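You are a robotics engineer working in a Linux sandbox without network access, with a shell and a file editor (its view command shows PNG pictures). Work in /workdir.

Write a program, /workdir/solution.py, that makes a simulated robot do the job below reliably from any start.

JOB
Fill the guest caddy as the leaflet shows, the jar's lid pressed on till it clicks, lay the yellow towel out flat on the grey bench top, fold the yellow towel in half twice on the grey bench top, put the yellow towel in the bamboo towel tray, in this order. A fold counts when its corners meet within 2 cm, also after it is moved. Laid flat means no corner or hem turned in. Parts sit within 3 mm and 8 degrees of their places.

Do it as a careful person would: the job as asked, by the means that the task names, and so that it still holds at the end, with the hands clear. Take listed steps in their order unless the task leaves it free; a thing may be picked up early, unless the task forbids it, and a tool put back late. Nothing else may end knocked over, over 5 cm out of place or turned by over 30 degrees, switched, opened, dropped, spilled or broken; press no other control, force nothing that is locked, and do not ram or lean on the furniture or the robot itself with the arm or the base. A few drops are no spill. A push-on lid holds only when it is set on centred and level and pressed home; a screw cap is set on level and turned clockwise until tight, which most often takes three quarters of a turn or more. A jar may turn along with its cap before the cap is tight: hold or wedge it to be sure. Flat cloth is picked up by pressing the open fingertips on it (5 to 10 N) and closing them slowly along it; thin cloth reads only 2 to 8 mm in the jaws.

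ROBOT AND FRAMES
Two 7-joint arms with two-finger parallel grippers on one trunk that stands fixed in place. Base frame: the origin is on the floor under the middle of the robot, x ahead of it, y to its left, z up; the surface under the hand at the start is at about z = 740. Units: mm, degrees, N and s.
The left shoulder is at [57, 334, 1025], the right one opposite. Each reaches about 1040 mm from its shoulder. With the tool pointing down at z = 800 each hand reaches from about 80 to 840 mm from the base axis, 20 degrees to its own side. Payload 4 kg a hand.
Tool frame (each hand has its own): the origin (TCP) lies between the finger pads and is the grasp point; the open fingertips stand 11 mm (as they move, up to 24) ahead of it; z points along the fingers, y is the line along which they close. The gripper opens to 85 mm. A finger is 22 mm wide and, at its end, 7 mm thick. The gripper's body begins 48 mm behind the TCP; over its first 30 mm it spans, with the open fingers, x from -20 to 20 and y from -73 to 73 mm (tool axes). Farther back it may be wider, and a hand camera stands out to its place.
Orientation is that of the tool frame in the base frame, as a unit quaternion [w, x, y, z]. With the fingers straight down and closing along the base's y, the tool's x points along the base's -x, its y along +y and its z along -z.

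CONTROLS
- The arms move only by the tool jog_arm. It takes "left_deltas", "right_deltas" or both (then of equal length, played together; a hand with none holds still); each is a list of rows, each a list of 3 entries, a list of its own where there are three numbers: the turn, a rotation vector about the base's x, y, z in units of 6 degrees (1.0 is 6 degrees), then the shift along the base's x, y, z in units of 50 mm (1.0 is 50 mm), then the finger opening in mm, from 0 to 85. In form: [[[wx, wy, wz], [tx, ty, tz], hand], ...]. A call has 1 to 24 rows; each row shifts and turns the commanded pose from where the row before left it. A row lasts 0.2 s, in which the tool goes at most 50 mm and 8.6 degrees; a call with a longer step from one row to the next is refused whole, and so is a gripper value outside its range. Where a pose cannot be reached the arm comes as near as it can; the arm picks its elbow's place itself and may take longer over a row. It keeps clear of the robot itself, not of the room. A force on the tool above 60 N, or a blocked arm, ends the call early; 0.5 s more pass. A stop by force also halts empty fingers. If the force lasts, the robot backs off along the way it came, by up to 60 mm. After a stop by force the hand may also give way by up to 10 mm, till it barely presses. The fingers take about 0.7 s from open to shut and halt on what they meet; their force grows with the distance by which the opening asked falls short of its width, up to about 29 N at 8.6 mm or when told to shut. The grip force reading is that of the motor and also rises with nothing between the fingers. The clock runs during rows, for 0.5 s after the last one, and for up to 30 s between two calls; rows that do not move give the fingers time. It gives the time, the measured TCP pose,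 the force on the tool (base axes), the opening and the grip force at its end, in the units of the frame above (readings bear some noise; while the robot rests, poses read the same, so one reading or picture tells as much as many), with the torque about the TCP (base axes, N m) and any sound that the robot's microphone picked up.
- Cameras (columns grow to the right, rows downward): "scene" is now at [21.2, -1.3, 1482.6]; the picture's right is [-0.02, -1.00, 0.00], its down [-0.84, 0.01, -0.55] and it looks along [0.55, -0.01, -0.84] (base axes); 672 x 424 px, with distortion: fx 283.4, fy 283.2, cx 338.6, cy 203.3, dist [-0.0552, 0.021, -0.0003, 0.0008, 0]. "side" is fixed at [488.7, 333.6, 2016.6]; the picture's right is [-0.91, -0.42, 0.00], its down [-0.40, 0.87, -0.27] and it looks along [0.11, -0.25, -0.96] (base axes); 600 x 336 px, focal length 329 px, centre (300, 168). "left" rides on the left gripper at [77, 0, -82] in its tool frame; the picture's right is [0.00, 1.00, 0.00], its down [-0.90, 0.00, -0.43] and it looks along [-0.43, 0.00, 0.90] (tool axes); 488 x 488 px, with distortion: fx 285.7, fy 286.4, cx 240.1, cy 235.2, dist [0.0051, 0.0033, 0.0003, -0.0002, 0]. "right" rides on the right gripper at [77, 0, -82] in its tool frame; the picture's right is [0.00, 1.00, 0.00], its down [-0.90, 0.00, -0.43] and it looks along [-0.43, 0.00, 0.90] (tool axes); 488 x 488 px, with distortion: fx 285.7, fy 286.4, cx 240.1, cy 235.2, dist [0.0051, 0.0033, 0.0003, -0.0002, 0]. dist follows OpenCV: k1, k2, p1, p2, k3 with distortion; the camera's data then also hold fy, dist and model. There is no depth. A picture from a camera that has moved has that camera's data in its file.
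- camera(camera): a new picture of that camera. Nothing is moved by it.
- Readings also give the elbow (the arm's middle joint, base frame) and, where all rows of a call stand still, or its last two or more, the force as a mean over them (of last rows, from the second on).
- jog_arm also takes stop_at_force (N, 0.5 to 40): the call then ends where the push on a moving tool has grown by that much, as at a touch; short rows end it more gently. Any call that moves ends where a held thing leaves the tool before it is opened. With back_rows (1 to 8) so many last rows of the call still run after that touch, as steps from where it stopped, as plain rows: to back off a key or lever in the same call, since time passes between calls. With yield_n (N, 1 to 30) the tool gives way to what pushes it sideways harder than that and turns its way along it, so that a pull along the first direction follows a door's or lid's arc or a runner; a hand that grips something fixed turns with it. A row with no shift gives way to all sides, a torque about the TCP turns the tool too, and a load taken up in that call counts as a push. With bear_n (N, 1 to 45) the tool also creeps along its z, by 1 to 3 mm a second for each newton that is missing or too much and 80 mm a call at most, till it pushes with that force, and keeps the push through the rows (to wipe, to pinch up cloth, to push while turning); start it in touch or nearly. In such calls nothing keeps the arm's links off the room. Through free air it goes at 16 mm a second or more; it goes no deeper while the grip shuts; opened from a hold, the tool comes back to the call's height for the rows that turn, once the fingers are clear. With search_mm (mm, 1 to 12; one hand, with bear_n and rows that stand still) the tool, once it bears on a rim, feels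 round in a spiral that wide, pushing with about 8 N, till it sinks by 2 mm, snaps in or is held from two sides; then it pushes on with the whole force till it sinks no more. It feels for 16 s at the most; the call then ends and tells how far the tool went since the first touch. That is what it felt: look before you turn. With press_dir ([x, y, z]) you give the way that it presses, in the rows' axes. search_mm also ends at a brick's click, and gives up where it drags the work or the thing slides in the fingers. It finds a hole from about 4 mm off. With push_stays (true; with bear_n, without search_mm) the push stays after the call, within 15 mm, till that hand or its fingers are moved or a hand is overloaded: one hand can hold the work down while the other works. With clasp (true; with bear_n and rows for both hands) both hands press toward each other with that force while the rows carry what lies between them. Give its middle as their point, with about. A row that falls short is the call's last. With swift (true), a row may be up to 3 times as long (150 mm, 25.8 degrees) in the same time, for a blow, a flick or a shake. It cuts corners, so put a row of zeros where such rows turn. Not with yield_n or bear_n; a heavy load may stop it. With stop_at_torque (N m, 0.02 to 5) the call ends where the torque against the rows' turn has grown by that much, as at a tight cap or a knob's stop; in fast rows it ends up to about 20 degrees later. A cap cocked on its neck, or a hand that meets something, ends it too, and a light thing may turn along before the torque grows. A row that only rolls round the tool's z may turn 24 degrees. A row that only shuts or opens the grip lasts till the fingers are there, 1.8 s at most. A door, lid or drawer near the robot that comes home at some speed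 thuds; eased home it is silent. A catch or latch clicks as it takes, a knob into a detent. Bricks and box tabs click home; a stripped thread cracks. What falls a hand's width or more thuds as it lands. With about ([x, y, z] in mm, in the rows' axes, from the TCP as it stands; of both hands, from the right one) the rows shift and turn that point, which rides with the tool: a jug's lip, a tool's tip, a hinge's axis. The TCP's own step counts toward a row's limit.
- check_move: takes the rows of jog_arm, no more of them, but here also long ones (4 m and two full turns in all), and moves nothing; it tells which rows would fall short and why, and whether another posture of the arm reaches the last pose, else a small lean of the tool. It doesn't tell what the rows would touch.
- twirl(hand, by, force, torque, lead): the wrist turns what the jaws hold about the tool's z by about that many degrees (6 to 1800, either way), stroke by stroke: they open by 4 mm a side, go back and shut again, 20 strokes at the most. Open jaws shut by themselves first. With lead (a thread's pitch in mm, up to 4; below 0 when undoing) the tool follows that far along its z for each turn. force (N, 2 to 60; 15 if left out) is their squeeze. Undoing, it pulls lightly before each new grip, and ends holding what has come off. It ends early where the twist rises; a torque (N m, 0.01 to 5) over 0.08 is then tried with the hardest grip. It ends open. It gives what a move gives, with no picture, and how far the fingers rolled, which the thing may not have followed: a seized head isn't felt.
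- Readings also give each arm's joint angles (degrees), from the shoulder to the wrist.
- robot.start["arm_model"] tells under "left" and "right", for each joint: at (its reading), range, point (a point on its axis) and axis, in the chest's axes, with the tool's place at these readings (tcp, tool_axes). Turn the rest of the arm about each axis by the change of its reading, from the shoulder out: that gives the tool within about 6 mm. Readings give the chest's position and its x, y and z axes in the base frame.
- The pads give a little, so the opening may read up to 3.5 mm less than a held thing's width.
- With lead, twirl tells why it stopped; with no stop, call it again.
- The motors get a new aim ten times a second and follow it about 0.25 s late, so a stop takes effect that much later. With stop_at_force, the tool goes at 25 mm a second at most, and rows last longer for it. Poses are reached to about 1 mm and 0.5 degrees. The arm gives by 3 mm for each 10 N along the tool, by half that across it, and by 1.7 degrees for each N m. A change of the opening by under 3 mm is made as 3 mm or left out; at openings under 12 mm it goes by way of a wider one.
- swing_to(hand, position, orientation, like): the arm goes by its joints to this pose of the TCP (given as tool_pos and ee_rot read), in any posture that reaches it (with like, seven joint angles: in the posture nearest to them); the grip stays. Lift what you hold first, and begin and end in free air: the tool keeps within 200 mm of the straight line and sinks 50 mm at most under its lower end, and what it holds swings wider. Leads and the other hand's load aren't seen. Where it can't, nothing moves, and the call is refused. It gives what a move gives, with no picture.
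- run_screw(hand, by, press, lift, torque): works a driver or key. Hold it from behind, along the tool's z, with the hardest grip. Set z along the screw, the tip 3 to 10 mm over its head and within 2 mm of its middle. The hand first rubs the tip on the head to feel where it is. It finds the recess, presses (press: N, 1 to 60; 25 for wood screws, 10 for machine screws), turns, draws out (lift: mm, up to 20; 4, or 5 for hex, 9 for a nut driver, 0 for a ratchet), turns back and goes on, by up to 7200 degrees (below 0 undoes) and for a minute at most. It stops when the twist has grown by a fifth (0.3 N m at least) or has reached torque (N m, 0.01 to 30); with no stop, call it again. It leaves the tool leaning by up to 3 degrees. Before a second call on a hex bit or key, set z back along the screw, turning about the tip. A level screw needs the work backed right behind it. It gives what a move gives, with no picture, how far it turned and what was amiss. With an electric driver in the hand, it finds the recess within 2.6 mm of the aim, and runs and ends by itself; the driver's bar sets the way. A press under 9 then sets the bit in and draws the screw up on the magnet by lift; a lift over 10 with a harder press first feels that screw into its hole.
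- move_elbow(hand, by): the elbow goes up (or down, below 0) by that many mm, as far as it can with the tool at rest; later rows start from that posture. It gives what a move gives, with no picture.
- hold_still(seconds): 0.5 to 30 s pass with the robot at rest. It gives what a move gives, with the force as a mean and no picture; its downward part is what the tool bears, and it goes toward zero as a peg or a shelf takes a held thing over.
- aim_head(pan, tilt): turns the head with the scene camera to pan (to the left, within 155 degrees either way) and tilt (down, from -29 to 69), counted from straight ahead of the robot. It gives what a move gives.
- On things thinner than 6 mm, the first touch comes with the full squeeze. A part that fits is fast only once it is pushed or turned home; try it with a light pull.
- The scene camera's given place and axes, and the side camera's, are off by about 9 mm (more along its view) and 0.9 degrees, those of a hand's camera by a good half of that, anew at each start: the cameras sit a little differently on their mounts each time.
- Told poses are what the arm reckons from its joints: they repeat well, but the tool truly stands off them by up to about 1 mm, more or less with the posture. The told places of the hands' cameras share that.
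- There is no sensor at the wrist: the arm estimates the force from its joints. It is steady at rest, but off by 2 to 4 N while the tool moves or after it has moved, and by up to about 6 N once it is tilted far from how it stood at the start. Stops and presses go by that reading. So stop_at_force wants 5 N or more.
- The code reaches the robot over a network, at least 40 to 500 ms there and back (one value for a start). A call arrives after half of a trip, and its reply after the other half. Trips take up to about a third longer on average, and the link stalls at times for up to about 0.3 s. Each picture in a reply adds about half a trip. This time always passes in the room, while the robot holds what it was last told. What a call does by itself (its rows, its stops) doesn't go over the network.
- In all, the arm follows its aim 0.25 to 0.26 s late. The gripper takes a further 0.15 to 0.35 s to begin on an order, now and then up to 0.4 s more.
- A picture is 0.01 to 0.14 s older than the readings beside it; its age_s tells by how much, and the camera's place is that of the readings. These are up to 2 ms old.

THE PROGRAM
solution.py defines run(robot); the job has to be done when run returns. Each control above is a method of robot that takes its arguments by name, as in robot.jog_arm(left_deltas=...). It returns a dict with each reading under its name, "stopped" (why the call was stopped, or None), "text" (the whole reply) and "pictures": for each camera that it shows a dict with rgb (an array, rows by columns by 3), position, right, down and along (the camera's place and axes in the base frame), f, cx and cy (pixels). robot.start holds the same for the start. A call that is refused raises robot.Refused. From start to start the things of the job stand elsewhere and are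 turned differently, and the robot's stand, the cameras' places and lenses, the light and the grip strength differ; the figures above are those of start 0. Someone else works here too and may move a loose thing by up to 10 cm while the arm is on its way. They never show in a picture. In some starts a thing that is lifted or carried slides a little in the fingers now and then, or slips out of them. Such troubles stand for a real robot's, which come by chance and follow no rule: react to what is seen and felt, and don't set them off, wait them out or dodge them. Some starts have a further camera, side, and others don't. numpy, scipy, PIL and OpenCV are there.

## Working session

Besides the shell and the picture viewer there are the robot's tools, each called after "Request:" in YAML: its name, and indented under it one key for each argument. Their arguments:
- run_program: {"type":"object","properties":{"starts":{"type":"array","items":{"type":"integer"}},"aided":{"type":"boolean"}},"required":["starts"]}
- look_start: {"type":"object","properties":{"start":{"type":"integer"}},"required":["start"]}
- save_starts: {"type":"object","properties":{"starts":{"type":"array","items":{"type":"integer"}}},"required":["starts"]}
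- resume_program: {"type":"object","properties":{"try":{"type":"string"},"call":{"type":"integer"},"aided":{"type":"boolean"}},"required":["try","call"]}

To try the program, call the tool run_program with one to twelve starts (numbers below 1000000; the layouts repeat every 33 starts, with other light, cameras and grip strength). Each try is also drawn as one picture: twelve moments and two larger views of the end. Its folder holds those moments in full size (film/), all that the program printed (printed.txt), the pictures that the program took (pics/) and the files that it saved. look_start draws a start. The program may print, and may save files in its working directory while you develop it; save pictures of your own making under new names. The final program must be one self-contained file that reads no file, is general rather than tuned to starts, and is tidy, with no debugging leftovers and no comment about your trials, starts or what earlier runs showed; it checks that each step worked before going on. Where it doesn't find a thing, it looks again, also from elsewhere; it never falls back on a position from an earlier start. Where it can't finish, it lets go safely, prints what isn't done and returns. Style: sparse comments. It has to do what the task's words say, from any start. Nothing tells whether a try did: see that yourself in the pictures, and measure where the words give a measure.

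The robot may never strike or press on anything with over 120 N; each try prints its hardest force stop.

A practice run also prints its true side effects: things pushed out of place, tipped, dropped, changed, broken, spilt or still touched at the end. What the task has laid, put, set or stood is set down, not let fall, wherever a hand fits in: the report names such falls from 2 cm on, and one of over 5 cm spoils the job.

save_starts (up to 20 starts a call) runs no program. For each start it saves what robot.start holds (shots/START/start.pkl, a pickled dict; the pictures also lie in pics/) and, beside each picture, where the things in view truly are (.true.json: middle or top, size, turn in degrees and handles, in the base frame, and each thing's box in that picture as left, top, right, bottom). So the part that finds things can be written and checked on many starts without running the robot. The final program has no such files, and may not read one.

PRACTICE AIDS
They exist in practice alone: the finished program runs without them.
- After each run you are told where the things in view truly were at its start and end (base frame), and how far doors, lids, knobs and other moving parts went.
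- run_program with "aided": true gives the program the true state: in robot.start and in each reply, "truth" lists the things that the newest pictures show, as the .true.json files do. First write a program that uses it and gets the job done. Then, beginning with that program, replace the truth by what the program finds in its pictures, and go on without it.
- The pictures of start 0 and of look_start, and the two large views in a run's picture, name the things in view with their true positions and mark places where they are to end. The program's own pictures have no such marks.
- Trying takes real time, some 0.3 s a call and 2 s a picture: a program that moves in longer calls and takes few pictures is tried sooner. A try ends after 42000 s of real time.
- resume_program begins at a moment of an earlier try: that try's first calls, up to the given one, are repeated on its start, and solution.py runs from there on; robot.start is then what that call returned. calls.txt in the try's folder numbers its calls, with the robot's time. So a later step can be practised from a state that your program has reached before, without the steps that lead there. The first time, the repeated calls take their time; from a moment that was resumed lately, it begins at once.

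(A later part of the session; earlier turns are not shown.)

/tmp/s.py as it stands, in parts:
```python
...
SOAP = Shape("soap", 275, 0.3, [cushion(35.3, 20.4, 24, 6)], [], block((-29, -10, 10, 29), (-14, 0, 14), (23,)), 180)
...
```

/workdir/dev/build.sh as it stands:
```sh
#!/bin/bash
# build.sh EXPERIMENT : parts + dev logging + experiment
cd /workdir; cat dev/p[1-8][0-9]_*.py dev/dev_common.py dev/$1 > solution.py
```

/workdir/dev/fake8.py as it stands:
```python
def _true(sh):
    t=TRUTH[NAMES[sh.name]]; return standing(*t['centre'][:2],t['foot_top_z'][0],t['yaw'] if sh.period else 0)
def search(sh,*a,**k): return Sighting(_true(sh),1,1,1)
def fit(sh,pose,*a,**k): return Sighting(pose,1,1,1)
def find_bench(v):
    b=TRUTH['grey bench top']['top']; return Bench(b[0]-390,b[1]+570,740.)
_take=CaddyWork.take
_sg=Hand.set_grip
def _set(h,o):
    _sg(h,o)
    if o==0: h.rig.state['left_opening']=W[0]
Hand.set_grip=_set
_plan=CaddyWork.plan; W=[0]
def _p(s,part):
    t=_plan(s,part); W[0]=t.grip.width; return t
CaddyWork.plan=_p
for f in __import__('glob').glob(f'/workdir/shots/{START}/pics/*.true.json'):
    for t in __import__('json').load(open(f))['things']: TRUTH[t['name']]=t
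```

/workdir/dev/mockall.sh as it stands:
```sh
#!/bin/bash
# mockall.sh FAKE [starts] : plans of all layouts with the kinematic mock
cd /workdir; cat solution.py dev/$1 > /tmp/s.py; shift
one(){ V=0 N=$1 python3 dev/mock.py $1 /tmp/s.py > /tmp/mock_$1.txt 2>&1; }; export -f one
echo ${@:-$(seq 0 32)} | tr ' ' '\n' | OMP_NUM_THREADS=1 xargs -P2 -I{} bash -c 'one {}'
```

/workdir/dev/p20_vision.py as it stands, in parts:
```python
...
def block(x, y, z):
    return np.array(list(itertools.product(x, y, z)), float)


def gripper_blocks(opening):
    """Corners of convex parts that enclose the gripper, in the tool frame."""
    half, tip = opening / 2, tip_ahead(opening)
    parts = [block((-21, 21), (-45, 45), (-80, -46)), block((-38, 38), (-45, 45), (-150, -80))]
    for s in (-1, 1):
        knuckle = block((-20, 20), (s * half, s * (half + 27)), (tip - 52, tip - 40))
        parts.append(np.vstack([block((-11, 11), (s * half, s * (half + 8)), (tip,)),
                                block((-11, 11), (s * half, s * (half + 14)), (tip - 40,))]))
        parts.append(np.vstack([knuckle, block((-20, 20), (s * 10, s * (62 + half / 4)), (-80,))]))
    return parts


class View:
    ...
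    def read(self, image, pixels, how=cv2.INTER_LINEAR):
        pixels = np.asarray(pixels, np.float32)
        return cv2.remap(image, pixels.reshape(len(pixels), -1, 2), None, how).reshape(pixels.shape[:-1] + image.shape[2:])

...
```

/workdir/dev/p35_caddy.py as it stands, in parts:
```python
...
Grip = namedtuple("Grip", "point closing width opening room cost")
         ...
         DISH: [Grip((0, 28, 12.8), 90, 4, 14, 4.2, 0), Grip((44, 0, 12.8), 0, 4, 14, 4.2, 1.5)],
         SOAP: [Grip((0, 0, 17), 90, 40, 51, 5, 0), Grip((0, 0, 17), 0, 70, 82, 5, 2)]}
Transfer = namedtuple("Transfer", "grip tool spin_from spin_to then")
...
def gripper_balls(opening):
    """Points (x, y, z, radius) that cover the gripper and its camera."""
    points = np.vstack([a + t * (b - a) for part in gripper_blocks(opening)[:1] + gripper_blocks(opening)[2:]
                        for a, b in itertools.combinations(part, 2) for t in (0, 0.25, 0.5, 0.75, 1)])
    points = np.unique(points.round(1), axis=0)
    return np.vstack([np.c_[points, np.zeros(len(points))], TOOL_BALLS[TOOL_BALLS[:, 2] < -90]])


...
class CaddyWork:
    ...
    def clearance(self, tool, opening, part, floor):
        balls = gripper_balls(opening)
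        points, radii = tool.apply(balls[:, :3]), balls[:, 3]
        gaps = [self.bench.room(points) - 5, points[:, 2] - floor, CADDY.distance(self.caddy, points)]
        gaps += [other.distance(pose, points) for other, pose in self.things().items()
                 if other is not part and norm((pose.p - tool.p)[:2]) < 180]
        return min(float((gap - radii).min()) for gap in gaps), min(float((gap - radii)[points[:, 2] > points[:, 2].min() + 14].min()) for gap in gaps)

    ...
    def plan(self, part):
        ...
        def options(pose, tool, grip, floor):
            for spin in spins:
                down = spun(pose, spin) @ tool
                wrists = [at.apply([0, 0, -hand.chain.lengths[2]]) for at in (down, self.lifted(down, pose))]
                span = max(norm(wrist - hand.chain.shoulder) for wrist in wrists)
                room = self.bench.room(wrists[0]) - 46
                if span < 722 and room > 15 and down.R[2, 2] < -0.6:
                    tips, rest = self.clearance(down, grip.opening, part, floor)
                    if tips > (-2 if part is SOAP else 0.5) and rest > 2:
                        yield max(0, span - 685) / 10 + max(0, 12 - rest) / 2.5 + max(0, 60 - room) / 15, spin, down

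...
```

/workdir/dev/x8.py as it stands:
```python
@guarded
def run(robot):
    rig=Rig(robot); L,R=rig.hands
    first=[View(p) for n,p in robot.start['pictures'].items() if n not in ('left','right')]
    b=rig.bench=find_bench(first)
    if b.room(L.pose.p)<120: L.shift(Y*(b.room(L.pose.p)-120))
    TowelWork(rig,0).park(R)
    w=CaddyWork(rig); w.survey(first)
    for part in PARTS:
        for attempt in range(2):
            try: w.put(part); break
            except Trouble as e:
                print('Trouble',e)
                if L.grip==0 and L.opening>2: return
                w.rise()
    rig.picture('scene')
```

```bash
cd /workdir; python3 - <<'E'
s=open('dev/p20_vision.py').read()
s=s.replace('def gripper_blocks(opening):','def gripper_blocks(opening, knuckle_width=20):').replace('knuckle = block((-20, 20), (s','knuckle = block((-knuckle_width, knuckle_width), (s')
open('dev/p20_vision.py','w').write(s)
s=open('dev/p35_caddy.py').read()
s=s.replace('''    points = np.vstack([a + t * (b - a) for part in gripper_blocks(opening)[:1] + gripper_blocks(opening)[2:]
''','''    palm, _, *fingers = gripper_blocks(opening, 14)
    points = np.vstack([a + t * (b - a) for part in (palm, *fingers)
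''').replace("Grip((0, 0, 17), 90, 40, 51, 5, 0)","Grip((0, 0, 17), 90, 40, 50, 5, 0)")
s=s.replace('''        return min(float((gap - radii).min()) for gap in gaps), min(float((gap - radii)[points[:, 2] > points[:, 2].min() + 14].min()) for gap in gaps)''','''        gaps = np.min(gaps, axis=0) - radii
        return gaps.min(), gaps[points[:, 2] > points[:, 2].min() + 14].min()''')
s=s.replace("(-2 if part is SOAP else 0.5)","(-3 if part is SOAP else 0.5)")
open('dev/p35_caddy.py','w').write(s)
E
dev/build.sh x8.py; time dev/mockall.sh fake8.py 1 4 7 9 11 14 18 24 25 26; for i in 1 4 7 9 11 14 18 24 25 26; do echo "$i: $(grep '> plan soap (' /tmp/mock_$i.txt)  sw$(grep -c swing /tmp/mock_$i.txt) $(grep -E '!!!|Trouble|Error' /tmp/mock_$i.txt | head -3)"; done
```

```text
1:   > plan soap (7.7, 0.4, (0, 0, 17), 'pitch', 0, 'yaw', 93, 8, 0)  sw0 
4:   > plan soap (7.4, 2.4, (0, 0, 17), 'pitch', 0, 'yaw', 88, 158, 0)  sw10 
7:   > plan soap (8.2, 3.7, (0, 0, 17), 'pitch', 0, 'yaw', 90, 9, 0)  sw1 
9:   > plan soap (8.1, 2.7, (0, 0, 17), 'pitch', 0, 'yaw', 87, -3, 0)  sw3 
11:   > plan soap (7.1, 0.9, (0, 0, 17), 'pitch', 0, 'yaw', 94, 68, 0)  sw2 
14:   > plan soap (7.3, 2.2, (0, 0, 17), 'pitch', 0, 'yaw', 91, 43, 0)  sw5 
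18:   > plan soap (7.3, 2.1, (0, 0, 17), 'pitch', 0, 'yaw', 86, 152, 0)  sw1 
24:   > plan soap (7.4, 0.9, (0, 0, 17), 'pitch', 0, 'yaw', 86, 156, 0)  sw3 
25:   > plan soap (7.8, 0.9, (0, 0, 17), 'pitch', 0, 'yaw', 84, 6, 0)  sw4 
26:   > plan soap (7.1, 1.9, (0, 0, 17), 'pitch', 0, 'yaw', 89, 132, 0)  sw5 
real	1m22.646s
user	2m34.050s
sys	0m1.086s
```

Request:
run_program:
  starts: [33,34,35,36,37,38,39,40,41,42,49,63]
  aided: true

```text
start 33: the program ran to its end; ended at 308 s after 190 calls; force stops 0; side effects: none; picture: runs/017_start33/film.png
truly, at the start (base frame, mm): walnut guest caddy middle [597.0, 142.0, 753.0], turned -128.0 degrees; green shampoo bottle middle [738.0, 417.0, 786.0], turned -87.0 degrees; yellow conditioner bottle middle [733.0, 507.0, 786.0], turned -87.0 degrees; blue shower gel bottle middle [740.0, 372.0, 786.0], turned -87.0 degrees; pink body milk bottle middle [735.0, 462.0, 786.0], turned -87.0 degrees; cotton pad jar middle [667.0, 501.0, 769.0], turned -173.0 degrees; white tumbler middle [669.0, 388.0, 785.0], turned -87.0 degrees; guest soap dish middle [532.0, 464.0, 754.0], turned -87.0 degrees; lavender soap bar middle [597.0, 475.0, 758.0], turned -87.0 degrees; wooden jar lid middle [599.0, 385.0, 754.0], turned -87.0 degrees; yellow towel middle [638.0, -74.0, 762.0], its own corners [[625.0, 11.0, 743.0], [557.0, -100.0, 752.0], [550.0, -215.0, 747.0], [670.0, 14.0, 776.0]], 25% lying open; grey bench top top [600.0, -10.0, 740.0], turned -90.0 degrees; bamboo towel tray top [630.0, -450.0, 746.0], turned -90.0 degrees; cream toiletries tray middle [632.0, 432.0, 746.0], turned -87.0 degrees; bamboo towel tray middle [630.0, -450.0, 754.0], turned -90.0 degrees
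truly, at the end (base frame, mm): walnut guest caddy middle [598.0, 143.0, 753.0], turned -128.0 degrees; green shampoo bottle middle [691.0, 147.0, 788.0], turned -126.0 degrees; yellow conditioner bottle middle [666.0, 115.0, 788.0], turned -126.0 degrees; blue shower gel bottle middle [641.0, 83.0, 788.0], turned -65.0 degrees; pink body milk bottle middle [615.0, 52.0, 788.0], turned -86.0 degrees; cotton pad jar middle [629.0, 169.0, 771.0], turned 142.0 degrees; white tumbler middle [579.0, 106.0, 787.0], turned -95.0 degrees; guest soap dish middle [488.0, 288.0, 756.0], turned -154.0 degrees; lavender soap bar middle [550.0, 181.0, 760.0], turned -129.0 degrees; wooden jar lid middle [629.0, 169.0, 796.0], turned -80.0 degrees; yellow towel middle [638.0, -74.0, 762.0], its own corners [[619.0, 11.0, 743.0], [557.0, -100.0, 752.0], [550.0, -215.0, 747.0], [670.0, 14.0, 776.0]], 25% lying open; grey bench top top [600.0, -10.0, 740.0], turned -90.0 degrees; bamboo towel tray top [630.0, -450.0, 746.0], turned -90.0 degrees; cream toiletries tray middle [632.0, 432.0, 746.0], turned -87.0 degrees; guest caddy leaflet middle [891.0, 176.0, 873.0], turned -90.0 degrees; bamboo towel tray middle [630.0, -450.0, 754.0], turned -90.0 degrees

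start 34: the program ran to its end; ended at 350 s after 198 calls; force stops 0; side effects: none; picture: runs/017_start34/film.png
truly, at the start (base frame, mm): walnut guest caddy middle [639.0, 139.0, 753.0], turned 8.0 degrees; green shampoo bottle middle [730.0, 423.0, 786.0], turned -87.0 degrees; yellow conditioner bottle middle [725.0, 513.0, 786.0], turned -87.0 degrees; blue shower gel bottle middle [732.0, 378.0, 786.0], turned -87.0 degrees; pink body milk bottle middle [727.0, 468.0, 786.0], turned -87.0 degrees; cotton pad jar middle [656.0, 489.0, 769.0], turned -87.0 degrees; white tumbler middle [661.0, 394.0, 785.0], turned -87.0 degrees; guest soap dish middle [524.0, 470.0, 754.0], turned -87.0 degrees; lavender soap bar middle [589.0, 481.0, 758.0], turned -87.0 degrees; wooden jar lid middle [591.0, 391.0, 754.0], turned -87.0 degrees; yellow towel middle [624.0, -106.0, 762.0], its own corners [[634.0, 0.0, 743.0], [542.0, -96.0, 749.0], [490.0, -200.0, 747.0], [690.0, -43.0, 762.0]], 26% lying open; grey bench top top [600.0, -10.0, 740.0], turned -90.0 degrees; bamboo towel tray top [630.0, -450.0, 746.0], turned -90.0 degrees; cream toiletries tray middle [624.0, 437.0, 746.0], turned -87.0 degrees
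truly, at the end (base frame, mm): walnut guest caddy middle [637.0, 141.0, 753.0], turned 6.0 degrees; green shampoo bottle middle [571.0, 204.0, 788.0], turned -35.0 degrees; yellow conditioner bottle middle [611.0, 209.0, 788.0], turned 9.0 degrees; blue shower gel bottle middle [651.0, 213.0, 788.0], turned -79.0 degrees; pink body milk bottle middle [690.0, 217.0, 788.0], turned -111.0 degrees; cotton pad jar middle [598.0, 144.0, 771.0], turned -67.0 degrees; white tumbler middle [677.0, 154.0, 787.0], turned -95.0 degrees; guest soap dish middle [644.0, 82.0, 756.0], turned 6.0 degrees; lavender soap bar middle [644.0, 81.0, 765.0], turned -174.0 degrees; wooden jar lid middle [598.0, 144.0, 796.0], turned -83.0 degrees; yellow towel middle [624.0, -106.0, 762.0], its own corners [[634.0, 0.0, 743.0], [542.0, -96.0, 749.0], [490.0, -200.0, 747.0], [690.0, -43.0, 762.0]], 26% lying open; grey bench top top [600.0, -10.0, 740.0], turned -90.0 degrees; bamboo towel tray top [630.0, -450.0, 746.0], turned -90.0 degrees; guest caddy leaflet middle [892.0, 220.0, 873.0], turned -90.0 degrees; cream toiletries tray middle [624.0, 437.0, 746.0], turned -87.0 degrees; bamboo towel tray middle [630.0, -450.0, 754.0], turned -90.0 degrees

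start 35: the program ran to its end; ended at 375 s after 202 calls; force stops 0; side effects: none; picture: runs/017_start35/film.png
truly, at the start (base frame, mm): walnut guest caddy middle [603.0, 138.0, 753.0], turned -1.0 degrees; green shampoo bottle middle [726.0, 401.0, 786.0], turned -94.0 degrees; yellow conditioner bottle middle [732.0, 491.0, 786.0], turned -94.0 degrees; blue shower gel bottle middle [723.0, 357.0, 786.0], turned -94.0 degrees; pink body milk bottle middle [729.0, 446.0, 786.0], turned -94.0 degrees; cotton pad jar middle [661.0, 476.0, 769.0], turned -94.0 degrees; white tumbler middle [655.0, 381.0, 785.0], turned -94.0 degrees; guest soap dish middle [528.0, 473.0, 754.0], turned -94.0 degrees; lavender soap bar middle [594.0, 475.0, 758.0], turned -94.0 degrees; wooden jar lid middle [585.0, 386.0, 754.0], turned -94.0 degrees; yellow towel middle [726.0, -122.0, 761.0], its own corners [[673.0, -24.0, 748.0], [654.0, -162.0, 756.0], [656.0, -275.0, 746.0], [750.0, -48.0, 758.0]], 26% lying open; grey bench top top [600.0, -10.0, 740.0], turned -90.0 degrees; bamboo towel tray top [630.0, -450.0, 746.0], turned -90.0 degrees; cream toiletries tray middle [623.0, 428.0, 746.0], turned -94.0 degrees; guest caddy leaflet middle [888.0, 202.0, 873.0], turned -90.0 degrees
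truly, at the end (base frame, mm): walnut guest caddy middle [604.0, 132.0, 753.0], turned -5.0 degrees; green shampoo bottle middle [551.0, 208.0, 788.0], turned -52.0 degrees; yellow conditioner bottle middle [591.0, 204.0, 788.0], turned -8.0 degrees; blue shower gel bottle middle [631.0, 200.0, 788.0], turned -98.0 degrees; pink body milk bottle middle [671.0, 198.0, 788.0], turned -128.0 degrees; cotton pad jar middle [566.0, 143.0, 771.0], turned -88.0 degrees; white tumbler middle [645.0, 137.0, 787.0], turned -98.0 degrees; guest soap dish middle [599.0, 73.0, 756.0], turned -5.0 degrees; lavender soap bar middle [601.0, 78.0, 765.0], turned -3.0 degrees; wooden jar lid middle [566.0, 143.0, 796.0], turned -97.0 degrees; yellow towel middle [726.0, -122.0, 761.0], its own corners [[673.0, -24.0, 748.0], [654.0, -162.0, 756.0], [656.0, -275.0, 746.0], [750.0, -48.0, 758.0]], 26% lying open; grey bench top top [600.0, -10.0, 740.0], turned -90.0 degrees; bamboo towel tray top [630.0, -450.0, 746.0], turned -90.0 degrees; guest caddy leaflet middle [888.0, 202.0, 873.0], turned -90.0 degrees; cream toiletries tray middle [623.0, 428.0, 746.0], turned -94.0 degrees; bamboo towel tray middle [630.0, -450.0, 754.0], turned -90.0 degrees

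start 36: the program ran to its end; ended at 219 s after 124 calls; force stops 0; side effects: none; picture: runs/017_start36/film.png
truly, at the start (base frame, mm): walnut guest caddy middle [503.0, 121.0, 753.0], turned -66.0 degrees; green shampoo bottle middle [734.0, 358.0, 786.0], turned -88.0 degrees; yellow conditioner bottle middle [731.0, 448.0, 786.0], turned -88.0 degrees; blue shower gel bottle middle [735.0, 313.0, 786.0], turned -88.0 degrees; pink body milk bottle middle [732.0, 403.0, 786.0], turned -88.0 degrees; cotton pad jar middle [673.0, 402.0, 769.0], turned -17.0 degrees; white tumbler middle [665.0, 331.0, 785.0], turned -88.0 degrees; guest soap dish middle [529.0, 410.0, 754.0], turned -88.0 degrees; lavender soap bar middle [595.0, 419.0, 758.0], turned -88.0 degrees; wooden jar lid middle [595.0, 329.0, 754.0], turned -88.0 degrees; yellow towel middle [712.0, -177.0, 762.0], its own corners [[684.0, -70.0, 744.0], [633.0, -192.0, 748.0], [611.0, -315.0, 744.0], [739.0, -98.0, 785.0]], 26% lying open; grey bench top top [600.0, -60.0, 740.0], turned -90.0 degrees; bamboo towel tray top [630.0, -500.0, 746.0], turned -90.0 degrees; cream toiletries tray middle [628.0, 375.0, 746.0], turned -88.0 degrees
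truly, at the end (base frame, mm): walnut guest caddy middle [500.0, 120.0, 753.0], turned -66.0 degrees; green shampoo bottle middle [539.0, 204.0, 788.0], turned -79.0 degrees; yellow conditioner bottle middle [556.0, 167.0, 788.0], turned -65.0 degrees; blue shower gel bottle middle [572.0, 130.0, 788.0], turned -109.0 degrees; pink body milk bottle middle [589.0, 94.0, 788.0], turned -65.0 degrees; cotton pad jar middle [490.0, 160.0, 771.0], turned -9.0 degrees; white tumbler middle [669.0, 320.0, 785.0], turned -93.0 degrees; guest soap dish middle [529.0, 410.0, 754.0], turned -88.0 degrees; lavender soap bar middle [595.0, 419.0, 758.0], turned -88.0 degrees; wooden jar lid middle [595.0, 329.0, 754.0], turned -88.0 degrees; yellow towel middle [712.0, -177.0, 762.0], its own corners [[684.0, -70.0, 744.0], [633.0, -192.0, 748.0], [611.0, -315.0, 744.0], [739.0, -98.0, 785.0]], 26% lying open; grey bench top top [600.0, -60.0, 740.0], turned -90.0 degrees; bamboo towel tray top [630.0, -500.0, 746.0], turned -90.0 degrees; cream toiletries tray middle [628.0, 375.0, 746.0], turned -88.0 degrees; guest caddy leaflet middle [888.0, 131.0, 873.0], turned -89.0 degrees; bamboo towel tray middle [630.0, -500.0, 754.0], turned -90.0 degrees

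start 37: the program ran to its end; ended at 363 s after 192 calls; force stops 0; side effects: none; picture: runs/017_start37/film.png
truly, at the start (base frame, mm): walnut guest caddy middle [569.0, 158.0, 753.0], turned 158.0 degrees; green shampoo bottle middle [729.0, 414.0, 786.0], turned -92.0 degrees; yellow conditioner bottle middle [732.0, 504.0, 786.0], turned -92.0 degrees; blue shower gel bottle middle [728.0, 369.0, 786.0], turned -92.0 degrees; pink body milk bottle middle [731.0, 459.0, 786.0], turned -92.0 degrees; cotton pad jar middle [661.0, 487.0, 769.0], turned -92.0 degrees; white tumbler middle [673.0, 413.0, 785.0], turned -85.0 degrees; guest soap dish middle [528.0, 479.0, 754.0], turned -92.0 degrees; lavender soap bar middle [594.0, 484.0, 758.0], turned -92.0 degrees; wooden jar lid middle [589.0, 394.0, 754.0], turned -92.0 degrees; yellow towel middle [611.0, -77.0, 762.0], its own corners [[554.0, 22.0, 747.0], [543.0, -120.0, 756.0], [542.0, -227.0, 747.0], [637.0, 1.0, 769.0]], 26% lying open; grey bench top top [600.0, -10.0, 740.0], turned -90.0 degrees; bamboo towel tray top [630.0, -450.0, 746.0], turned -90.0 degrees; cream toiletries tray middle [625.0, 438.0, 746.0], turned -92.0 degrees; bamboo towel tray middle [630.0, -450.0, 754.0], turned -90.0 degrees
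truly, at the end (base frame, mm): walnut guest caddy middle [571.0, 162.0, 753.0], turned 158.0 degrees; green shampoo bottle middle [601.0, 75.0, 788.0], turned -144.0 degrees; yellow conditioner bottle middle [564.0, 89.0, 788.0], turned 155.0 degrees; blue shower gel bottle middle [526.0, 105.0, 788.0], turned -99.0 degrees; pink body milk bottle middle [489.0, 120.0, 788.0], turned -112.0 degrees; cotton pad jar middle [606.0, 139.0, 771.0], turned -93.0 degrees; white tumbler middle [531.0, 170.0, 787.0], turned -75.0 degrees; guest soap dish middle [592.0, 217.0, 756.0], turned 158.0 degrees; lavender soap bar middle [592.0, 220.0, 765.0], turned -23.0 degrees; wooden jar lid middle [606.0, 139.0, 796.0], turned -81.0 degrees; yellow towel middle [611.0, -77.0, 762.0], its own corners [[554.0, 22.0, 747.0], [543.0, -120.0, 756.0], [542.0, -227.0, 747.0], [637.0, 1.0, 769.0]], 26% lying open; grey bench top top [600.0, -10.0, 740.0], turned -90.0 degrees; bamboo towel tray top [630.0, -450.0, 746.0], turned -90.0 degrees; cream toiletries tray middle [625.0, 438.0, 746.0], turned -92.0 degrees; guest caddy leaflet middle [887.0, 179.0, 873.0], turned -88.0 degrees; bamboo towel tray middle [630.0, -450.0, 754.0], turned -90.0 degrees

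start 38: the program ran to its end; ended at 266 s after 177 calls; force stops 0; side effects: none; picture: runs/017_start38/film.png
truly, at the start (base frame, mm): walnut guest caddy middle [529.0, 145.0, 753.0], turned -112.0 degrees; green shampoo bottle middle [725.0, 400.0, 786.0], turned -90.0 degrees; yellow conditioner bottle middle [725.0, 490.0, 786.0], turned -90.0 degrees; blue shower gel bottle middle [725.0, 355.0, 786.0], turned -90.0 degrees; pink body milk bottle middle [725.0, 445.0, 786.0], turned -90.0 degrees; cotton pad jar middle [669.0, 443.0, 769.0], turned 75.0 degrees; white tumbler middle [655.0, 375.0, 785.0], turned -90.0 degrees; guest soap dish middle [522.0, 458.0, 754.0], turned -90.0 degrees; lavender soap bar middle [588.0, 465.0, 758.0], turned -90.0 degrees; wooden jar lid middle [585.0, 375.0, 754.0], turned -90.0 degrees; yellow towel middle [615.0, -117.0, 763.0], its own corners [[594.0, 1.0, 743.0], [533.0, -116.0, 754.0], [491.0, -220.0, 746.0], [659.0, -27.0, 766.0]], 26% lying open; grey bench top top [600.0, -10.0, 740.0], turned -90.0 degrees; bamboo towel tray top [630.0, -450.0, 746.0], turned -90.0 degrees; cream toiletries tray middle [620.0, 420.0, 746.0], turned -90.0 degrees
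truly, at the end (base frame, mm): walnut guest caddy middle [531.0, 144.0, 753.0], turned -113.0 degrees; green shampoo bottle middle [619.0, 172.0, 788.0], turned -112.0 degrees; yellow conditioner bottle middle [603.0, 135.0, 788.0], turned -113.0 degrees; blue shower gel bottle middle [587.0, 99.0, 788.0], turned -68.0 degrees; pink body milk bottle middle [571.0, 61.0, 788.0], turned -83.0 degrees; cotton pad jar middle [554.0, 177.0, 771.0], turned 112.0 degrees; white tumbler middle [523.0, 105.0, 787.0], turned -83.0 degrees; guest soap dish middle [476.0, 168.0, 756.0], turned -113.0 degrees; lavender soap bar middle [475.0, 167.0, 765.0], turned -113.0 degrees; wooden jar lid middle [554.0, 177.0, 796.0], turned -97.0 degrees; yellow towel middle [615.0, -117.0, 763.0], its own corners [[594.0, 1.0, 743.0], [533.0, -116.0, 754.0], [491.0, -220.0, 746.0], [659.0, -27.0, 766.0]], 26% lying open; grey bench top top [600.0, -10.0, 740.0], turned -90.0 degrees; bamboo towel tray top [630.0, -450.0, 746.0], turned -90.0 degrees; cream toiletries tray middle [620.0, 420.0, 746.0], turned -90.0 degrees; bamboo towel tray middle [630.0, -450.0, 754.0], turned -90.0 degrees; guest caddy leaflet middle [886.0, 204.0, 873.0], turned -91.0 degrees

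start 39: the program ran to its end; ended at 292 s after 183 calls; force stops 0; side effects: none; picture: runs/017_start39/film.png
truly, at the start (base frame, mm): walnut guest caddy middle [578.0, 163.0, 753.0], turned 163.0 degrees; green shampoo bottle middle [736.0, 409.0, 786.0], turned -85.0 degrees; yellow conditioner bottle middle [728.0, 499.0, 786.0], turned -85.0 degrees; blue shower gel bottle middle [740.0, 364.0, 786.0], turned -85.0 degrees; pink body milk bottle middle [732.0, 454.0, 786.0], turned -85.0 degrees; cotton pad jar middle [660.0, 473.0, 769.0], turned -85.0 degrees; white tumbler middle [668.0, 378.0, 785.0], turned -85.0 degrees; guest soap dish middle [529.0, 450.0, 754.0], turned -85.0 degrees; lavender soap bar middle [594.0, 462.0, 758.0], turned -85.0 degrees; wooden jar lid middle [598.0, 372.0, 754.0], turned -85.0 degrees; yellow towel middle [735.0, -127.0, 761.0], its own corners [[697.0, -27.0, 753.0], [663.0, -150.0, 745.0], [657.0, -274.0, 746.0], [755.0, -40.0, 770.0]], 26% lying open; grey bench top top [600.0, -10.0, 740.0], turned -90.0 degrees; bamboo towel tray top [630.0, -450.0, 746.0], turned -90.0 degrees; cream toiletries tray middle [629.0, 420.0, 746.0], turned -85.0 degrees; bamboo towel tray middle [630.0, -450.0, 754.0], turned -90.0 degrees
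truly, at the end (base frame, mm): walnut guest caddy middle [586.0, 165.0, 753.0], turned 163.0 degrees; green shampoo bottle middle [622.0, 80.0, 788.0], turned -163.0 degrees; yellow conditioner bottle middle [584.0, 92.0, 788.0], turned 167.0 degrees; blue shower gel bottle middle [547.0, 104.0, 788.0], turned -83.0 degrees; pink body milk bottle middle [508.0, 116.0, 788.0], turned 3.0 degrees; cotton pad jar middle [623.0, 146.0, 771.0], turned -92.0 degrees; white tumbler middle [546.0, 170.0, 787.0], turned -88.0 degrees; guest soap dish middle [605.0, 223.0, 756.0], turned 163.0 degrees; lavender soap bar middle [603.0, 220.0, 765.0], turned 163.0 degrees; wooden jar lid middle [623.0, 146.0, 796.0], turned -89.0 degrees; yellow towel middle [735.0, -127.0, 761.0], its own corners [[697.0, -27.0, 753.0], [663.0, -150.0, 745.0], [657.0, -274.0, 746.0], [755.0, -40.0, 770.0]], 26% lying open; grey bench top top [600.0, -10.0, 740.0], turned -90.0 degrees; bamboo towel tray top [630.0, -450.0, 746.0], turned -90.0 degrees; cream toiletries tray middle [629.0, 420.0, 746.0], turned -85.0 degrees; guest caddy leaflet middle [890.0, 190.0, 873.0], turned -90.0 degrees; bamboo towel tray middle [630.0, -450.0, 754.0], turned -90.0 degrees

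start 40: the program ran to its end; ended at 283 s after 185 calls; force stops 0; side effects: gc dish is still touched; picture: runs/017_start40/film.png
truly, at the start (base frame, mm): walnut guest caddy middle [608.0, 111.0, 753.0], turned -171.0 degrees; green shampoo bottle middle [742.0, 424.0, 786.0], turned -90.0 degrees; yellow conditioner bottle middle [742.0, 514.0, 786.0], turned -90.0 degrees; blue shower gel bottle middle [741.0, 379.0, 786.0], turned -90.0 degrees; pink body milk bottle middle [742.0, 469.0, 786.0], turned -90.0 degrees; cotton pad jar middle [672.0, 495.0, 769.0], turned -90.0 degrees; white tumbler middle [671.0, 400.0, 785.0], turned -90.0 degrees; guest soap dish middle [539.0, 484.0, 754.0], turned -90.0 degrees; lavender soap bar middle [605.0, 490.0, 758.0], turned -90.0 degrees; wooden jar lid middle [601.0, 400.0, 754.0], turned -90.0 degrees; yellow towel middle [739.0, -125.0, 763.0], its own corners [[710.0, -19.0, 752.0], [660.0, -134.0, 752.0], [640.0, -254.0, 747.0], [772.0, -46.0, 780.0]], 26% lying open; grey bench top top [600.0, -10.0, 740.0], turned -90.0 degrees; bamboo towel tray top [630.0, -450.0, 746.0], turned -90.0 degrees; cream toiletries tray middle [637.0, 445.0, 746.0], turned -90.0 degrees; bamboo towel tray middle [630.0, -450.0, 754.0], turned -90.0 degrees; guest caddy leaflet middle [890.0, 190.0, 873.0], turned -90.0 degrees
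truly, at the end (base frame, mm): walnut guest caddy middle [611.0, 116.0, 753.0], turned -178.0 degrees; green shampoo bottle middle [674.0, 48.0, 788.0], turned -177.0 degrees; yellow conditioner bottle middle [635.0, 46.0, 788.0], turned -163.0 degrees; blue shower gel bottle middle [594.0, 44.0, 788.0], turned -102.0 degrees; pink body milk bottle middle [554.0, 43.0, 788.0], turned -119.0 degrees; cotton pad jar middle [672.0, 495.0, 769.0], turned -90.0 degrees; white tumbler middle [572.0, 105.0, 787.0], turned -88.0 degrees; guest soap dish middle [745.0, 57.0, 850.0], turned -134.0 degrees; lavender soap bar middle [605.0, 490.0, 758.0], turned -90.0 degrees; wooden jar lid middle [651.0, 109.0, 756.0], turned -95.0 degrees; yellow towel middle [739.0, -125.0, 763.0], its own corners [[710.0, -19.0, 752.0], [660.0, -134.0, 752.0], [640.0, -254.0, 747.0], [772.0, -46.0, 780.0]], 26% lying open; grey bench top top [600.0, -10.0, 740.0], turned -90.0 degrees; bamboo towel tray top [630.0, -450.0, 746.0], turned -90.0 degrees; guest caddy leaflet middle [890.0, 190.0, 873.0], turned -90.0 degrees; bamboo towel tray middle [630.0, -450.0, 754.0], turned -90.0 degrees; cream toiletries tray middle [637.0, 445.0, 746.0], turned -90.0 degrees

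start 41: the program ran to its end; ended at 378 s after 205 calls; force stops 0; side effects: none; picture: runs/017_start41/film.png
truly, at the start (base frame, mm): walnut guest caddy middle [597.0, 161.0, 753.0], turned 23.0 degrees; green shampoo bottle middle [735.0, 401.0, 786.0], turned -91.0 degrees; yellow conditioner bottle middle [736.0, 491.0, 786.0], turned -91.0 degrees; blue shower gel bottle middle [734.0, 356.0, 786.0], turned -91.0 degrees; pink body milk bottle middle [736.0, 446.0, 786.0], turned -91.0 degrees; cotton pad jar middle [666.0, 472.0, 769.0], turned -91.0 degrees; white tumbler middle [665.0, 377.0, 785.0], turned -91.0 degrees; guest soap dish middle [533.0, 462.0, 754.0], turned -91.0 degrees; lavender soap bar middle [599.0, 468.0, 758.0], turned -91.0 degrees; wooden jar lid middle [595.0, 378.0, 754.0], turned -91.0 degrees; yellow towel middle [628.0, -79.0, 761.0], its own corners [[611.0, 33.0, 746.0], [538.0, -79.0, 752.0], [510.0, -194.0, 746.0], [678.0, 8.0, 764.0]], 26% lying open; grey bench top top [600.0, -10.0, 740.0], turned -90.0 degrees; bamboo towel tray top [630.0, -450.0, 746.0], turned -90.0 degrees; cream toiletries tray middle [630.0, 422.0, 746.0], turned -91.0 degrees; guest caddy leaflet middle [889.0, 188.0, 873.0], turned -89.0 degrees
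truly, at the end (base frame, mm): walnut guest caddy middle [598.0, 164.0, 753.0], turned 23.0 degrees; green shampoo bottle middle [514.0, 206.0, 788.0], turned -22.0 degrees; yellow conditioner bottle middle [553.0, 221.0, 788.0], turned -145.0 degrees; blue shower gel bottle middle [588.0, 237.0, 788.0], turned -83.0 degrees; pink body milk bottle middle [626.0, 253.0, 788.0], turned -98.0 degrees; cotton pad jar middle [557.0, 155.0, 771.0], turned -73.0 degrees; white tumbler middle [632.0, 187.0, 787.0], turned -98.0 degrees; guest soap dish middle [621.0, 109.0, 756.0], turned 24.0 degrees; lavender soap bar middle [623.0, 107.0, 765.0], turned -157.0 degrees; wooden jar lid middle [557.0, 155.0, 796.0], turned -82.0 degrees; yellow towel middle [628.0, -79.0, 761.0], its own corners [[611.0, 33.0, 746.0], [538.0, -79.0, 752.0], [510.0, -194.0, 746.0], [678.0, 8.0, 764.0]], 26% lying open; grey bench top top [600.0, -10.0, 740.0], turned -90.0 degrees; bamboo towel tray top [630.0, -450.0, 746.0], turned -90.0 degrees; guest caddy leaflet middle [889.0, 188.0, 873.0], turned -89.0 degrees; cream toiletries tray middle [630.0, 422.0, 746.0], turned -91.0 degrees; bamboo towel tray middle [630.0, -450.0, 754.0], turned -90.0 degrees

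start 42: the program ran to its end; ended at 294 s after 184 calls; force stops 0; side effects: none; picture: runs/017_start42/film.png
truly, at the start (base frame, mm): walnut guest caddy middle [553.0, 152.0, 753.0], turned 177.0 degrees; green shampoo bottle middle [724.0, 414.0, 786.0], turned -93.0 degrees; yellow conditioner bottle middle [729.0, 504.0, 786.0], turned -93.0 degrees; blue shower gel bottle middle [722.0, 369.0, 786.0], turned -93.0 degrees; pink body milk bottle middle [726.0, 459.0, 786.0], turned -93.0 degrees; cotton pad jar middle [658.0, 487.0, 769.0], turned -93.0 degrees; white tumbler middle [653.0, 392.0, 785.0], turned -93.0 degrees; guest soap dish middle [524.0, 482.0, 754.0], turned -93.0 degrees; lavender soap bar middle [591.0, 486.0, 758.0], turned -93.0 degrees; wooden jar lid middle [583.0, 396.0, 754.0], turned -93.0 degrees; yellow towel middle [652.0, -84.0, 761.0], its own corners [[649.0, 27.0, 745.0], [567.0, -80.0, 747.0], [529.0, -192.0, 747.0], [699.0, 6.0, 768.0]], 26% lying open; grey bench top top [600.0, -10.0, 740.0], turned -90.0 degrees; bamboo towel tray top [630.0, -450.0, 746.0], turned -90.0 degrees; cream toiletries tray middle [620.0, 439.0, 746.0], turned -93.0 degrees
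truly, at the end (base frame, mm): walnut guest caddy middle [555.0, 148.0, 753.0], turned 177.0 degrees; green shampoo bottle middle [612.0, 75.0, 788.0], turned -175.0 degrees; yellow conditioner bottle middle [573.0, 77.0, 788.0], turned 175.0 degrees; blue shower gel bottle middle [532.0, 79.0, 788.0], turned -92.0 degrees; pink body milk bottle middle [493.0, 81.0, 788.0], turned -95.0 degrees; cotton pad jar middle [594.0, 139.0, 771.0], turned -70.0 degrees; white tumbler middle [514.0, 142.0, 787.0], turned -96.0 degrees; guest soap dish middle [558.0, 208.0, 756.0], turned 177.0 degrees; lavender soap bar middle [557.0, 212.0, 765.0], turned -3.0 degrees; wooden jar lid middle [594.0, 139.0, 796.0], turned -95.0 degrees; yellow towel middle [652.0, -84.0, 761.0], its own corners [[649.0, 27.0, 745.0], [567.0, -80.0, 747.0], [529.0, -192.0, 747.0], [699.0, 6.0, 768.0]], 26% lying open; grey bench top top [600.0, -10.0, 740.0], turned -90.0 degrees; bamboo towel tray top [630.0, -450.0, 746.0], turned -90.0 degrees; cream toiletries tray middle [620.0, 439.0, 746.0], turned -93.0 degrees; guest caddy leaflet middle [881.0, 176.0, 873.0], turned -89.0 degrees; bamboo towel tray middle [630.0, -450.0, 754.0], turned -90.0 degrees

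start 49: the program ran to its end; ended at 269 s after 187 calls; force stops 0; side effects: none; picture: runs/017_start49/film.png
truly, at the start (base frame, mm): walnut guest caddy middle [661.0, 36.0, 753.0], turned -7.0 degrees; green shampoo bottle middle [775.0, 300.0, 786.0], turned -90.0 degrees; yellow conditioner bottle middle [775.0, 390.0, 786.0], turned -90.0 degrees; blue shower gel bottle middle [775.0, 255.0, 786.0], turned -90.0 degrees; pink body milk bottle middle [775.0, 345.0, 786.0], turned -90.0 degrees; cotton pad jar middle [705.0, 370.0, 769.0], turned -90.0 degrees; white tumbler middle [705.0, 275.0, 785.0], turned -90.0 degrees; guest soap dish middle [572.0, 358.0, 754.0], turned -90.0 degrees; lavender soap bar middle [638.0, 365.0, 758.0], turned -90.0 degrees; wooden jar lid middle [635.0, 275.0, 754.0], turned -90.0 degrees; yellow towel middle [690.0, -209.0, 761.0], its own corners [[676.0, -97.0, 746.0], [591.0, -193.0, 759.0], [571.0, -324.0, 746.0], [766.0, -149.0, 763.0]], 26% lying open; grey bench top top [650.0, -110.0, 740.0], turned -90.0 degrees; bamboo towel tray top [680.0, -550.0, 746.0], turned -90.0 degrees; cream toiletries tray middle [670.0, 320.0, 746.0], turned -90.0 degrees; bamboo towel tray middle [680.0, -550.0, 754.0], turned -90.0 degrees
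truly, at the end (base frame, mm): walnut guest caddy middle [664.0, 35.0, 753.0], turned -8.0 degrees; green shampoo bottle middle [614.0, 113.0, 788.0], turned -114.0 degrees; yellow conditioner bottle middle [653.0, 107.0, 788.0], turned -143.0 degrees; blue shower gel bottle middle [694.0, 102.0, 788.0], turned -83.0 degrees; pink body milk bottle middle [734.0, 96.0, 788.0], turned -99.0 degrees; cotton pad jar middle [626.0, 48.0, 771.0], turned -106.0 degrees; white tumbler middle [705.0, 36.0, 787.0], turned -113.0 degrees; guest soap dish middle [655.0, -25.0, 756.0], turned 172.0 degrees; lavender soap bar middle [655.0, -25.0, 765.0], turned 172.0 degrees; wooden jar lid middle [626.0, 48.0, 796.0], turned -79.0 degrees; yellow towel middle [690.0, -209.0, 761.0], its own corners [[676.0, -97.0, 746.0], [591.0, -193.0, 759.0], [571.0, -324.0, 746.0], [766.0, -149.0, 763.0]], 26% lying open; grey bench top top [650.0, -110.0, 740.0], turned -90.0 degrees; bamboo towel tray top [680.0, -550.0, 746.0], turned -90.0 degrees; guest caddy leaflet middle [935.0, 103.0, 873.0], turned -90.0 degrees; cream toiletries tray middle [670.0, 320.0, 746.0], turned -90.0 degrees; bamboo towel tray middle [680.0, -550.0, 754.0], turned -90.0 degrees

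start 63: the program ran to its end; ended at 308 s after 194 calls; force stops 0; side effects: none; picture: runs/017_start63/film.png
truly, at the start (base frame, mm): walnut guest caddy middle [524.0, 247.0, 753.0], turned -49.0 degrees; green shampoo bottle middle [725.0, 500.0, 786.0], turned -90.0 degrees; yellow conditioner bottle middle [725.0, 590.0, 786.0], turned -90.0 degrees; blue shower gel bottle middle [725.0, 455.0, 786.0], turned -90.0 degrees; pink body milk bottle middle [725.0, 545.0, 786.0], turned -90.0 degrees; cotton pad jar middle [658.0, 582.0, 769.0], turned -144.0 degrees; white tumbler middle [655.0, 475.0, 785.0], turned -90.0 degrees; guest soap dish middle [522.0, 558.0, 754.0], turned -90.0 degrees; lavender soap bar middle [588.0, 565.0, 758.0], turned -90.0 degrees; wooden jar lid middle [585.0, 475.0, 754.0], turned -90.0 degrees; yellow towel middle [623.0, -9.0, 761.0], its own corners [[597.0, 97.0, 745.0], [530.0, -27.0, 782.0], [521.0, -131.0, 745.0], [658.0, 84.0, 759.0]], 26% lying open; grey bench top top [600.0, 90.0, 740.0], turned -90.0 degrees; bamboo towel tray top [630.0, -350.0, 746.0], turned -90.0 degrees; bathroom door middle [-200.0, 778.0, 999.0], turned to 0.0 degrees (shut 0.0, open 100.0)
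truly, at the end (base frame, mm): walnut guest caddy middle [525.0, 247.0, 753.0], turned -48.0 degrees; green shampoo bottle middle [538.0, 338.0, 788.0], turned -78.0 degrees; yellow conditioner bottle middle [564.0, 308.0, 788.0], turned -49.0 degrees; blue shower gel bottle middle [591.0, 279.0, 788.0], turned -94.0 degrees; pink body milk bottle middle [618.0, 249.0, 788.0], turned -125.0 degrees; cotton pad jar middle [505.0, 282.0, 771.0], turned -131.0 degrees; white tumbler middle [558.0, 222.0, 787.0], turned -94.0 degrees; guest soap dish middle [480.0, 207.0, 756.0], turned -48.0 degrees; lavender soap bar middle [480.0, 206.0, 765.0], turned -48.0 degrees; wooden jar lid middle [505.0, 282.0, 797.0], turned -71.0 degrees; yellow towel middle [623.0, -9.0, 761.0], its own corners [[597.0, 97.0, 745.0], [530.0, -27.0, 782.0], [521.0, -131.0, 745.0], [658.0, 84.0, 759.0]], 26% lying open; grey bench top top [600.0, 90.0, 740.0], turned -90.0 degrees; bamboo towel tray top [630.0, -350.0, 746.0], turned -90.0 degrees; cream toiletries tray middle [620.0, 520.0, 746.0], turned -90.0 degrees; bamboo towel tray middle [630.0, -350.0, 754.0], turned -90.0 degrees; guest caddy leaflet middle [885.0, 322.0, 873.0], turned -87.0 degrees
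truly, parts that move: bathroom door turns from 0 (shut) to 100 (open) degrees: 0 at the start, 0 to 0 on the way, 0 at the end
```

```bash
cd /workdir/runs; grep -E "^  >|Trouble|Error" 017_start33/log.txt | grep -v "placed z" | sed -e 's/  */ /g' -e 's/\[ /[/g' | cut -c1-170 | awk 'NR<=26 || /lid|dish|soap|Troub/' | head -75
```

```text
 > find caddy [598. 144.5 753. ] yaw -128.2 q 0.96 0.85 1.00 err [1. 2.5 0. ] tilt 0 |
 > calibration caddy [597.8 142.9 752.1] yaw -127.9 q 0.90 0.81 0.97 err [0.8 0.9 -0.9] tilt 0 | [-2.6 1.9 0.3 0.4 0.1 -0.3]
 > bench {'front': 201.0, 'left': 576.0, 'z': 740.0}
 > survey green bottle [737.9 417.4 785.9] q 0.87 0.40 1.00 err [-0.1 0.4 -0.1] tilt 0 |
 > survey yellow bottle [733.6 506.9 785.9] q 0.87 0.50 1.00 err [0.6 -0.1 -0.1] tilt 0 |
 > survey blue bottle [739.8 372.9 785.9] q 0.88 0.45 1.00 err [-0.2 0.9 -0.1] tilt 0 |
 > survey pink bottle [735.8 462.2 785.9] q 0.96 0.60 1.00 err [0.8 0.2 -0.1] tilt 0 |
 > survey jar [668.2 501.3 769.1] q 0.98 0.61 1.00 err [1.2 0.3 0.1] tilt 0 |
 > survey tumbler [669.8 389.4 785.2] q 0.98 0.83 1.00 err [0.8 1.4 0.2] tilt 0 |
 > survey lid [600.1 386.4 754.5] q 0.88 0.96 1.00 err [1.1 1.4 0.5] tilt 0 |
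 > survey soap dish [533.1 465.9 754.3] yaw 92.6 q 0.90 0.92 1.00 err [1.1 1.9 0.3] tilt 0 |
 > survey soap [598.3 476.1 758. ] yaw 92.5 q 0.82 0.99 1.00 err [1.3 1.1 0. ] tilt 0 |
 > plan green bottle (3.2, 0.0, (0, 0, 48), 'pitch', 0, 'yaw', 60, 22, 0)
 > hover green bottle [738.4 417.3 785.9] q 0.88 0.34 1.00 err [0.4 0.3 -0.1] tilt 0 | [0.5 -0.1 0. ]
 > grip green bottle 27.6 [-0.5 0.1 -0.5]
 > gauge green bottle [690. 147.6 879.8] q 0.95 0.43 0.59 err [1. 0.6 -1.2] tilt 1 | [-0.6 0.2 1. ] [-0. -0.8 -0. ]
 > gauge wide green bottle [690.4 147.8 879.5] q 1.00 0.43 0.58 err [1.4 0.8 -1.5] tilt 1 | [-1.2 0.2 1.3] [0. -1. -0.]
 > caddy caddy [597.8 142.9 752.1] yaw -127.9 q 0.88 0.75 0.73 err [0.8 0.9 -0.9] tilt 0 | [-0. -0. 0.]
 > insert green bottle 0.2 [-0.3 -0.1 0.2] [-1. -1.5 1.5] stopped in row 10 (left hand): the force on the tool changed by as much as was asked; the commanded pose now lie
 > caddy caddy [597.9 143. 752.1] yaw -127.9 q 0.87 0.75 0.70 err [0.9 1. -0.9] tilt 0 | [0.1 0.1 0. ]
 > placed green bottle [689.8 147.3 786.9] q 0.94 0.43 1.00 err [0.8 0.3 -1.1] tilt 0 | [0.1 -0.1 0. ]
 > plan yellow bottle (2.2, 0.0, (0, 0, 48), 'pitch', 12, 'yaw', 75, 37, 0)
 > hover yellow bottle [733.4 507.9 785.9] q 0.96 0.50 0.91 err [0.4 0.9 -0.1] tilt 0 | [-0.2 1.1 0. ]
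 > grip yellow bottle 28.0 [-0.3 -0.2 -0.1]
 > gauge yellow bottle [666.2 117.1 879.4] q 0.82 0.68 0.72 err [1.2 1.1 -0.6] tilt 0 | [0.2 0.2 0.2] [0. 0.2 -0. ]
 > gauge wide yellow bottle [665.9 116.8 879. ] q 0.89 0.67 0.73 err [0.9 0.8 -1. ] tilt 0 | [-0. 0.2 0.7] [-0. -0.8 0.1]
 > plan lid (0.9, 0.0, (0, 0, 12.5), 'pitch', 0, 'yaw', -75, -68, 5)
 > hover lid [600.3 386.2 754.5] q 0.91 0.98 1.00 err [1.3 1.2 0.5] tilt 0 | [0.2 -0.2 0. ]
 > grip lid 47.2 [0.6 0.9 0.9]
 > gauge lid [630.6 169.7 848.3] q 0.95 0.73 0.62 err [0.6 0.7 -0.7] tilt 0 | [-0. 0.5 0.5] [0. 0.2 0. ]
 > gauge wide lid [630.5 170. 848.6] q 1.00 0.73 0.62 err [0.5 1. -0.4] tilt 0 | [0.4 0.4 0.2] [0. 1.7 -0. ]
 > insert lid 1.8 [-0. 0. 1.8] [0.2 -0.7 1.1] stopped in row 6 (left hand): the force on the tool changed by as much as was asked; the commanded pose now lies on the row'
 > search lid [0.5 -0.1 1.5] [-2.1 1.8 7.6] rque: [0.05, -0.18, 0.06]
 > press lid [1.3 -0.7 -2.6] [-13.5 4.8 41.3] n force: [-0.19, 0.75, 0.6]
Trouble the left hand fell short of [629. 170. 869.]
 > find lid [642.7 192.1 748.5] q 0.75 0.41 0.24 err [13.7 23.1 -47.5] tilt 0 |
 > find lid [650.4 175.1 754.5] q 0.52 0.91 1.00 err [21.4 6.1 -41.5] tilt 0 |
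Trouble there is no way to take the lid
 > plan soap dish (1.8, 0.0, (0, 28, 12.8), 'pitch', 0, 'yaw', 93, 52, 0)
 > hover soap dish [532.7 464.5 754.3] yaw 92.8 q 0.92 0.95 1.00 err [0.7 0.5 0.3] tilt 0 | [-0.3 -1.4 -0. ]
 > grip soap dish 4.0 [-0.1 -0.1 -0.1]
 > lost soap dish 0.0 .9, -350.2, 1445.0]
Trouble stopped in row 8 (left hand): the held thing left the tool; the commanded pose is now the measured one
 > plan soap dish (1.6, 0.0, (0, 28, 12.8), 'pitch', 0, 'yaw', 93, 52, 0)
 > hover soap dish [0. 0. 754.3] yaw 0.0 q 0.00 0.00 0.00 err [-488. -288. -1.7] tilt 9 | [-532.7 -464.5 0. ]
 > find soap dish [489.1 288. 748.3] yaw 23.9 q 0.86 0.94 0.34 err [1.1 0. -7.7] tilt 9 |
 > plan soap dish (1.3, 0.0, (0, 28, 12.8), 'pitch', 0, 'yaw', 24, 52, 0)
 > hover soap dish [494.6 290. 748.3] yaw 24.9 q 0.81 0.89 1.00 err [6.6 2. -7.7] tilt 9 | [5.5 2. 0. ]
Trouble something is in the way at the soap dish
 > plan soap (3.5, 0.0, (0, 0, 17), 'pitch', 0, 'yaw', -178, 142, 0)
 > hover soap [598.6 476. 758. ] yaw 92.8 q 0.96 0.92 1.00 err [1.6 1. 0. ] tilt 0 | [0.3 -0.1 0. ]
 > grip soap 70.0 [-0. -0.1 0.2]
 > gauge soap [550.2 180.4 851.3] yaw 52.6 q 0.34 0.48 0.68 err [1.2 0.4 4.3] tilt 2 | [0.2 -1.1 -0.4] [0.1 -0.1 -0.5]
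 > gauge wide soap [549.8 181.3 845.9] yaw 52.1 q 0.96 0.94 0.71 err [0.8 1.3 -1.1] tilt 2 | [0.1 -1.4 5. ] [0. 3.7 0. ]
 > insert soap -2.6 [-0. 0.9 -2.6] [-1. -0.1 -1.4] None
 > placed soap [553. 180.8 763.1] yaw -129.9 q 0.92 0.94 1.00 err [3. -0.2 3.1] tilt 0 | [-0.6 0.8 0. ]
```

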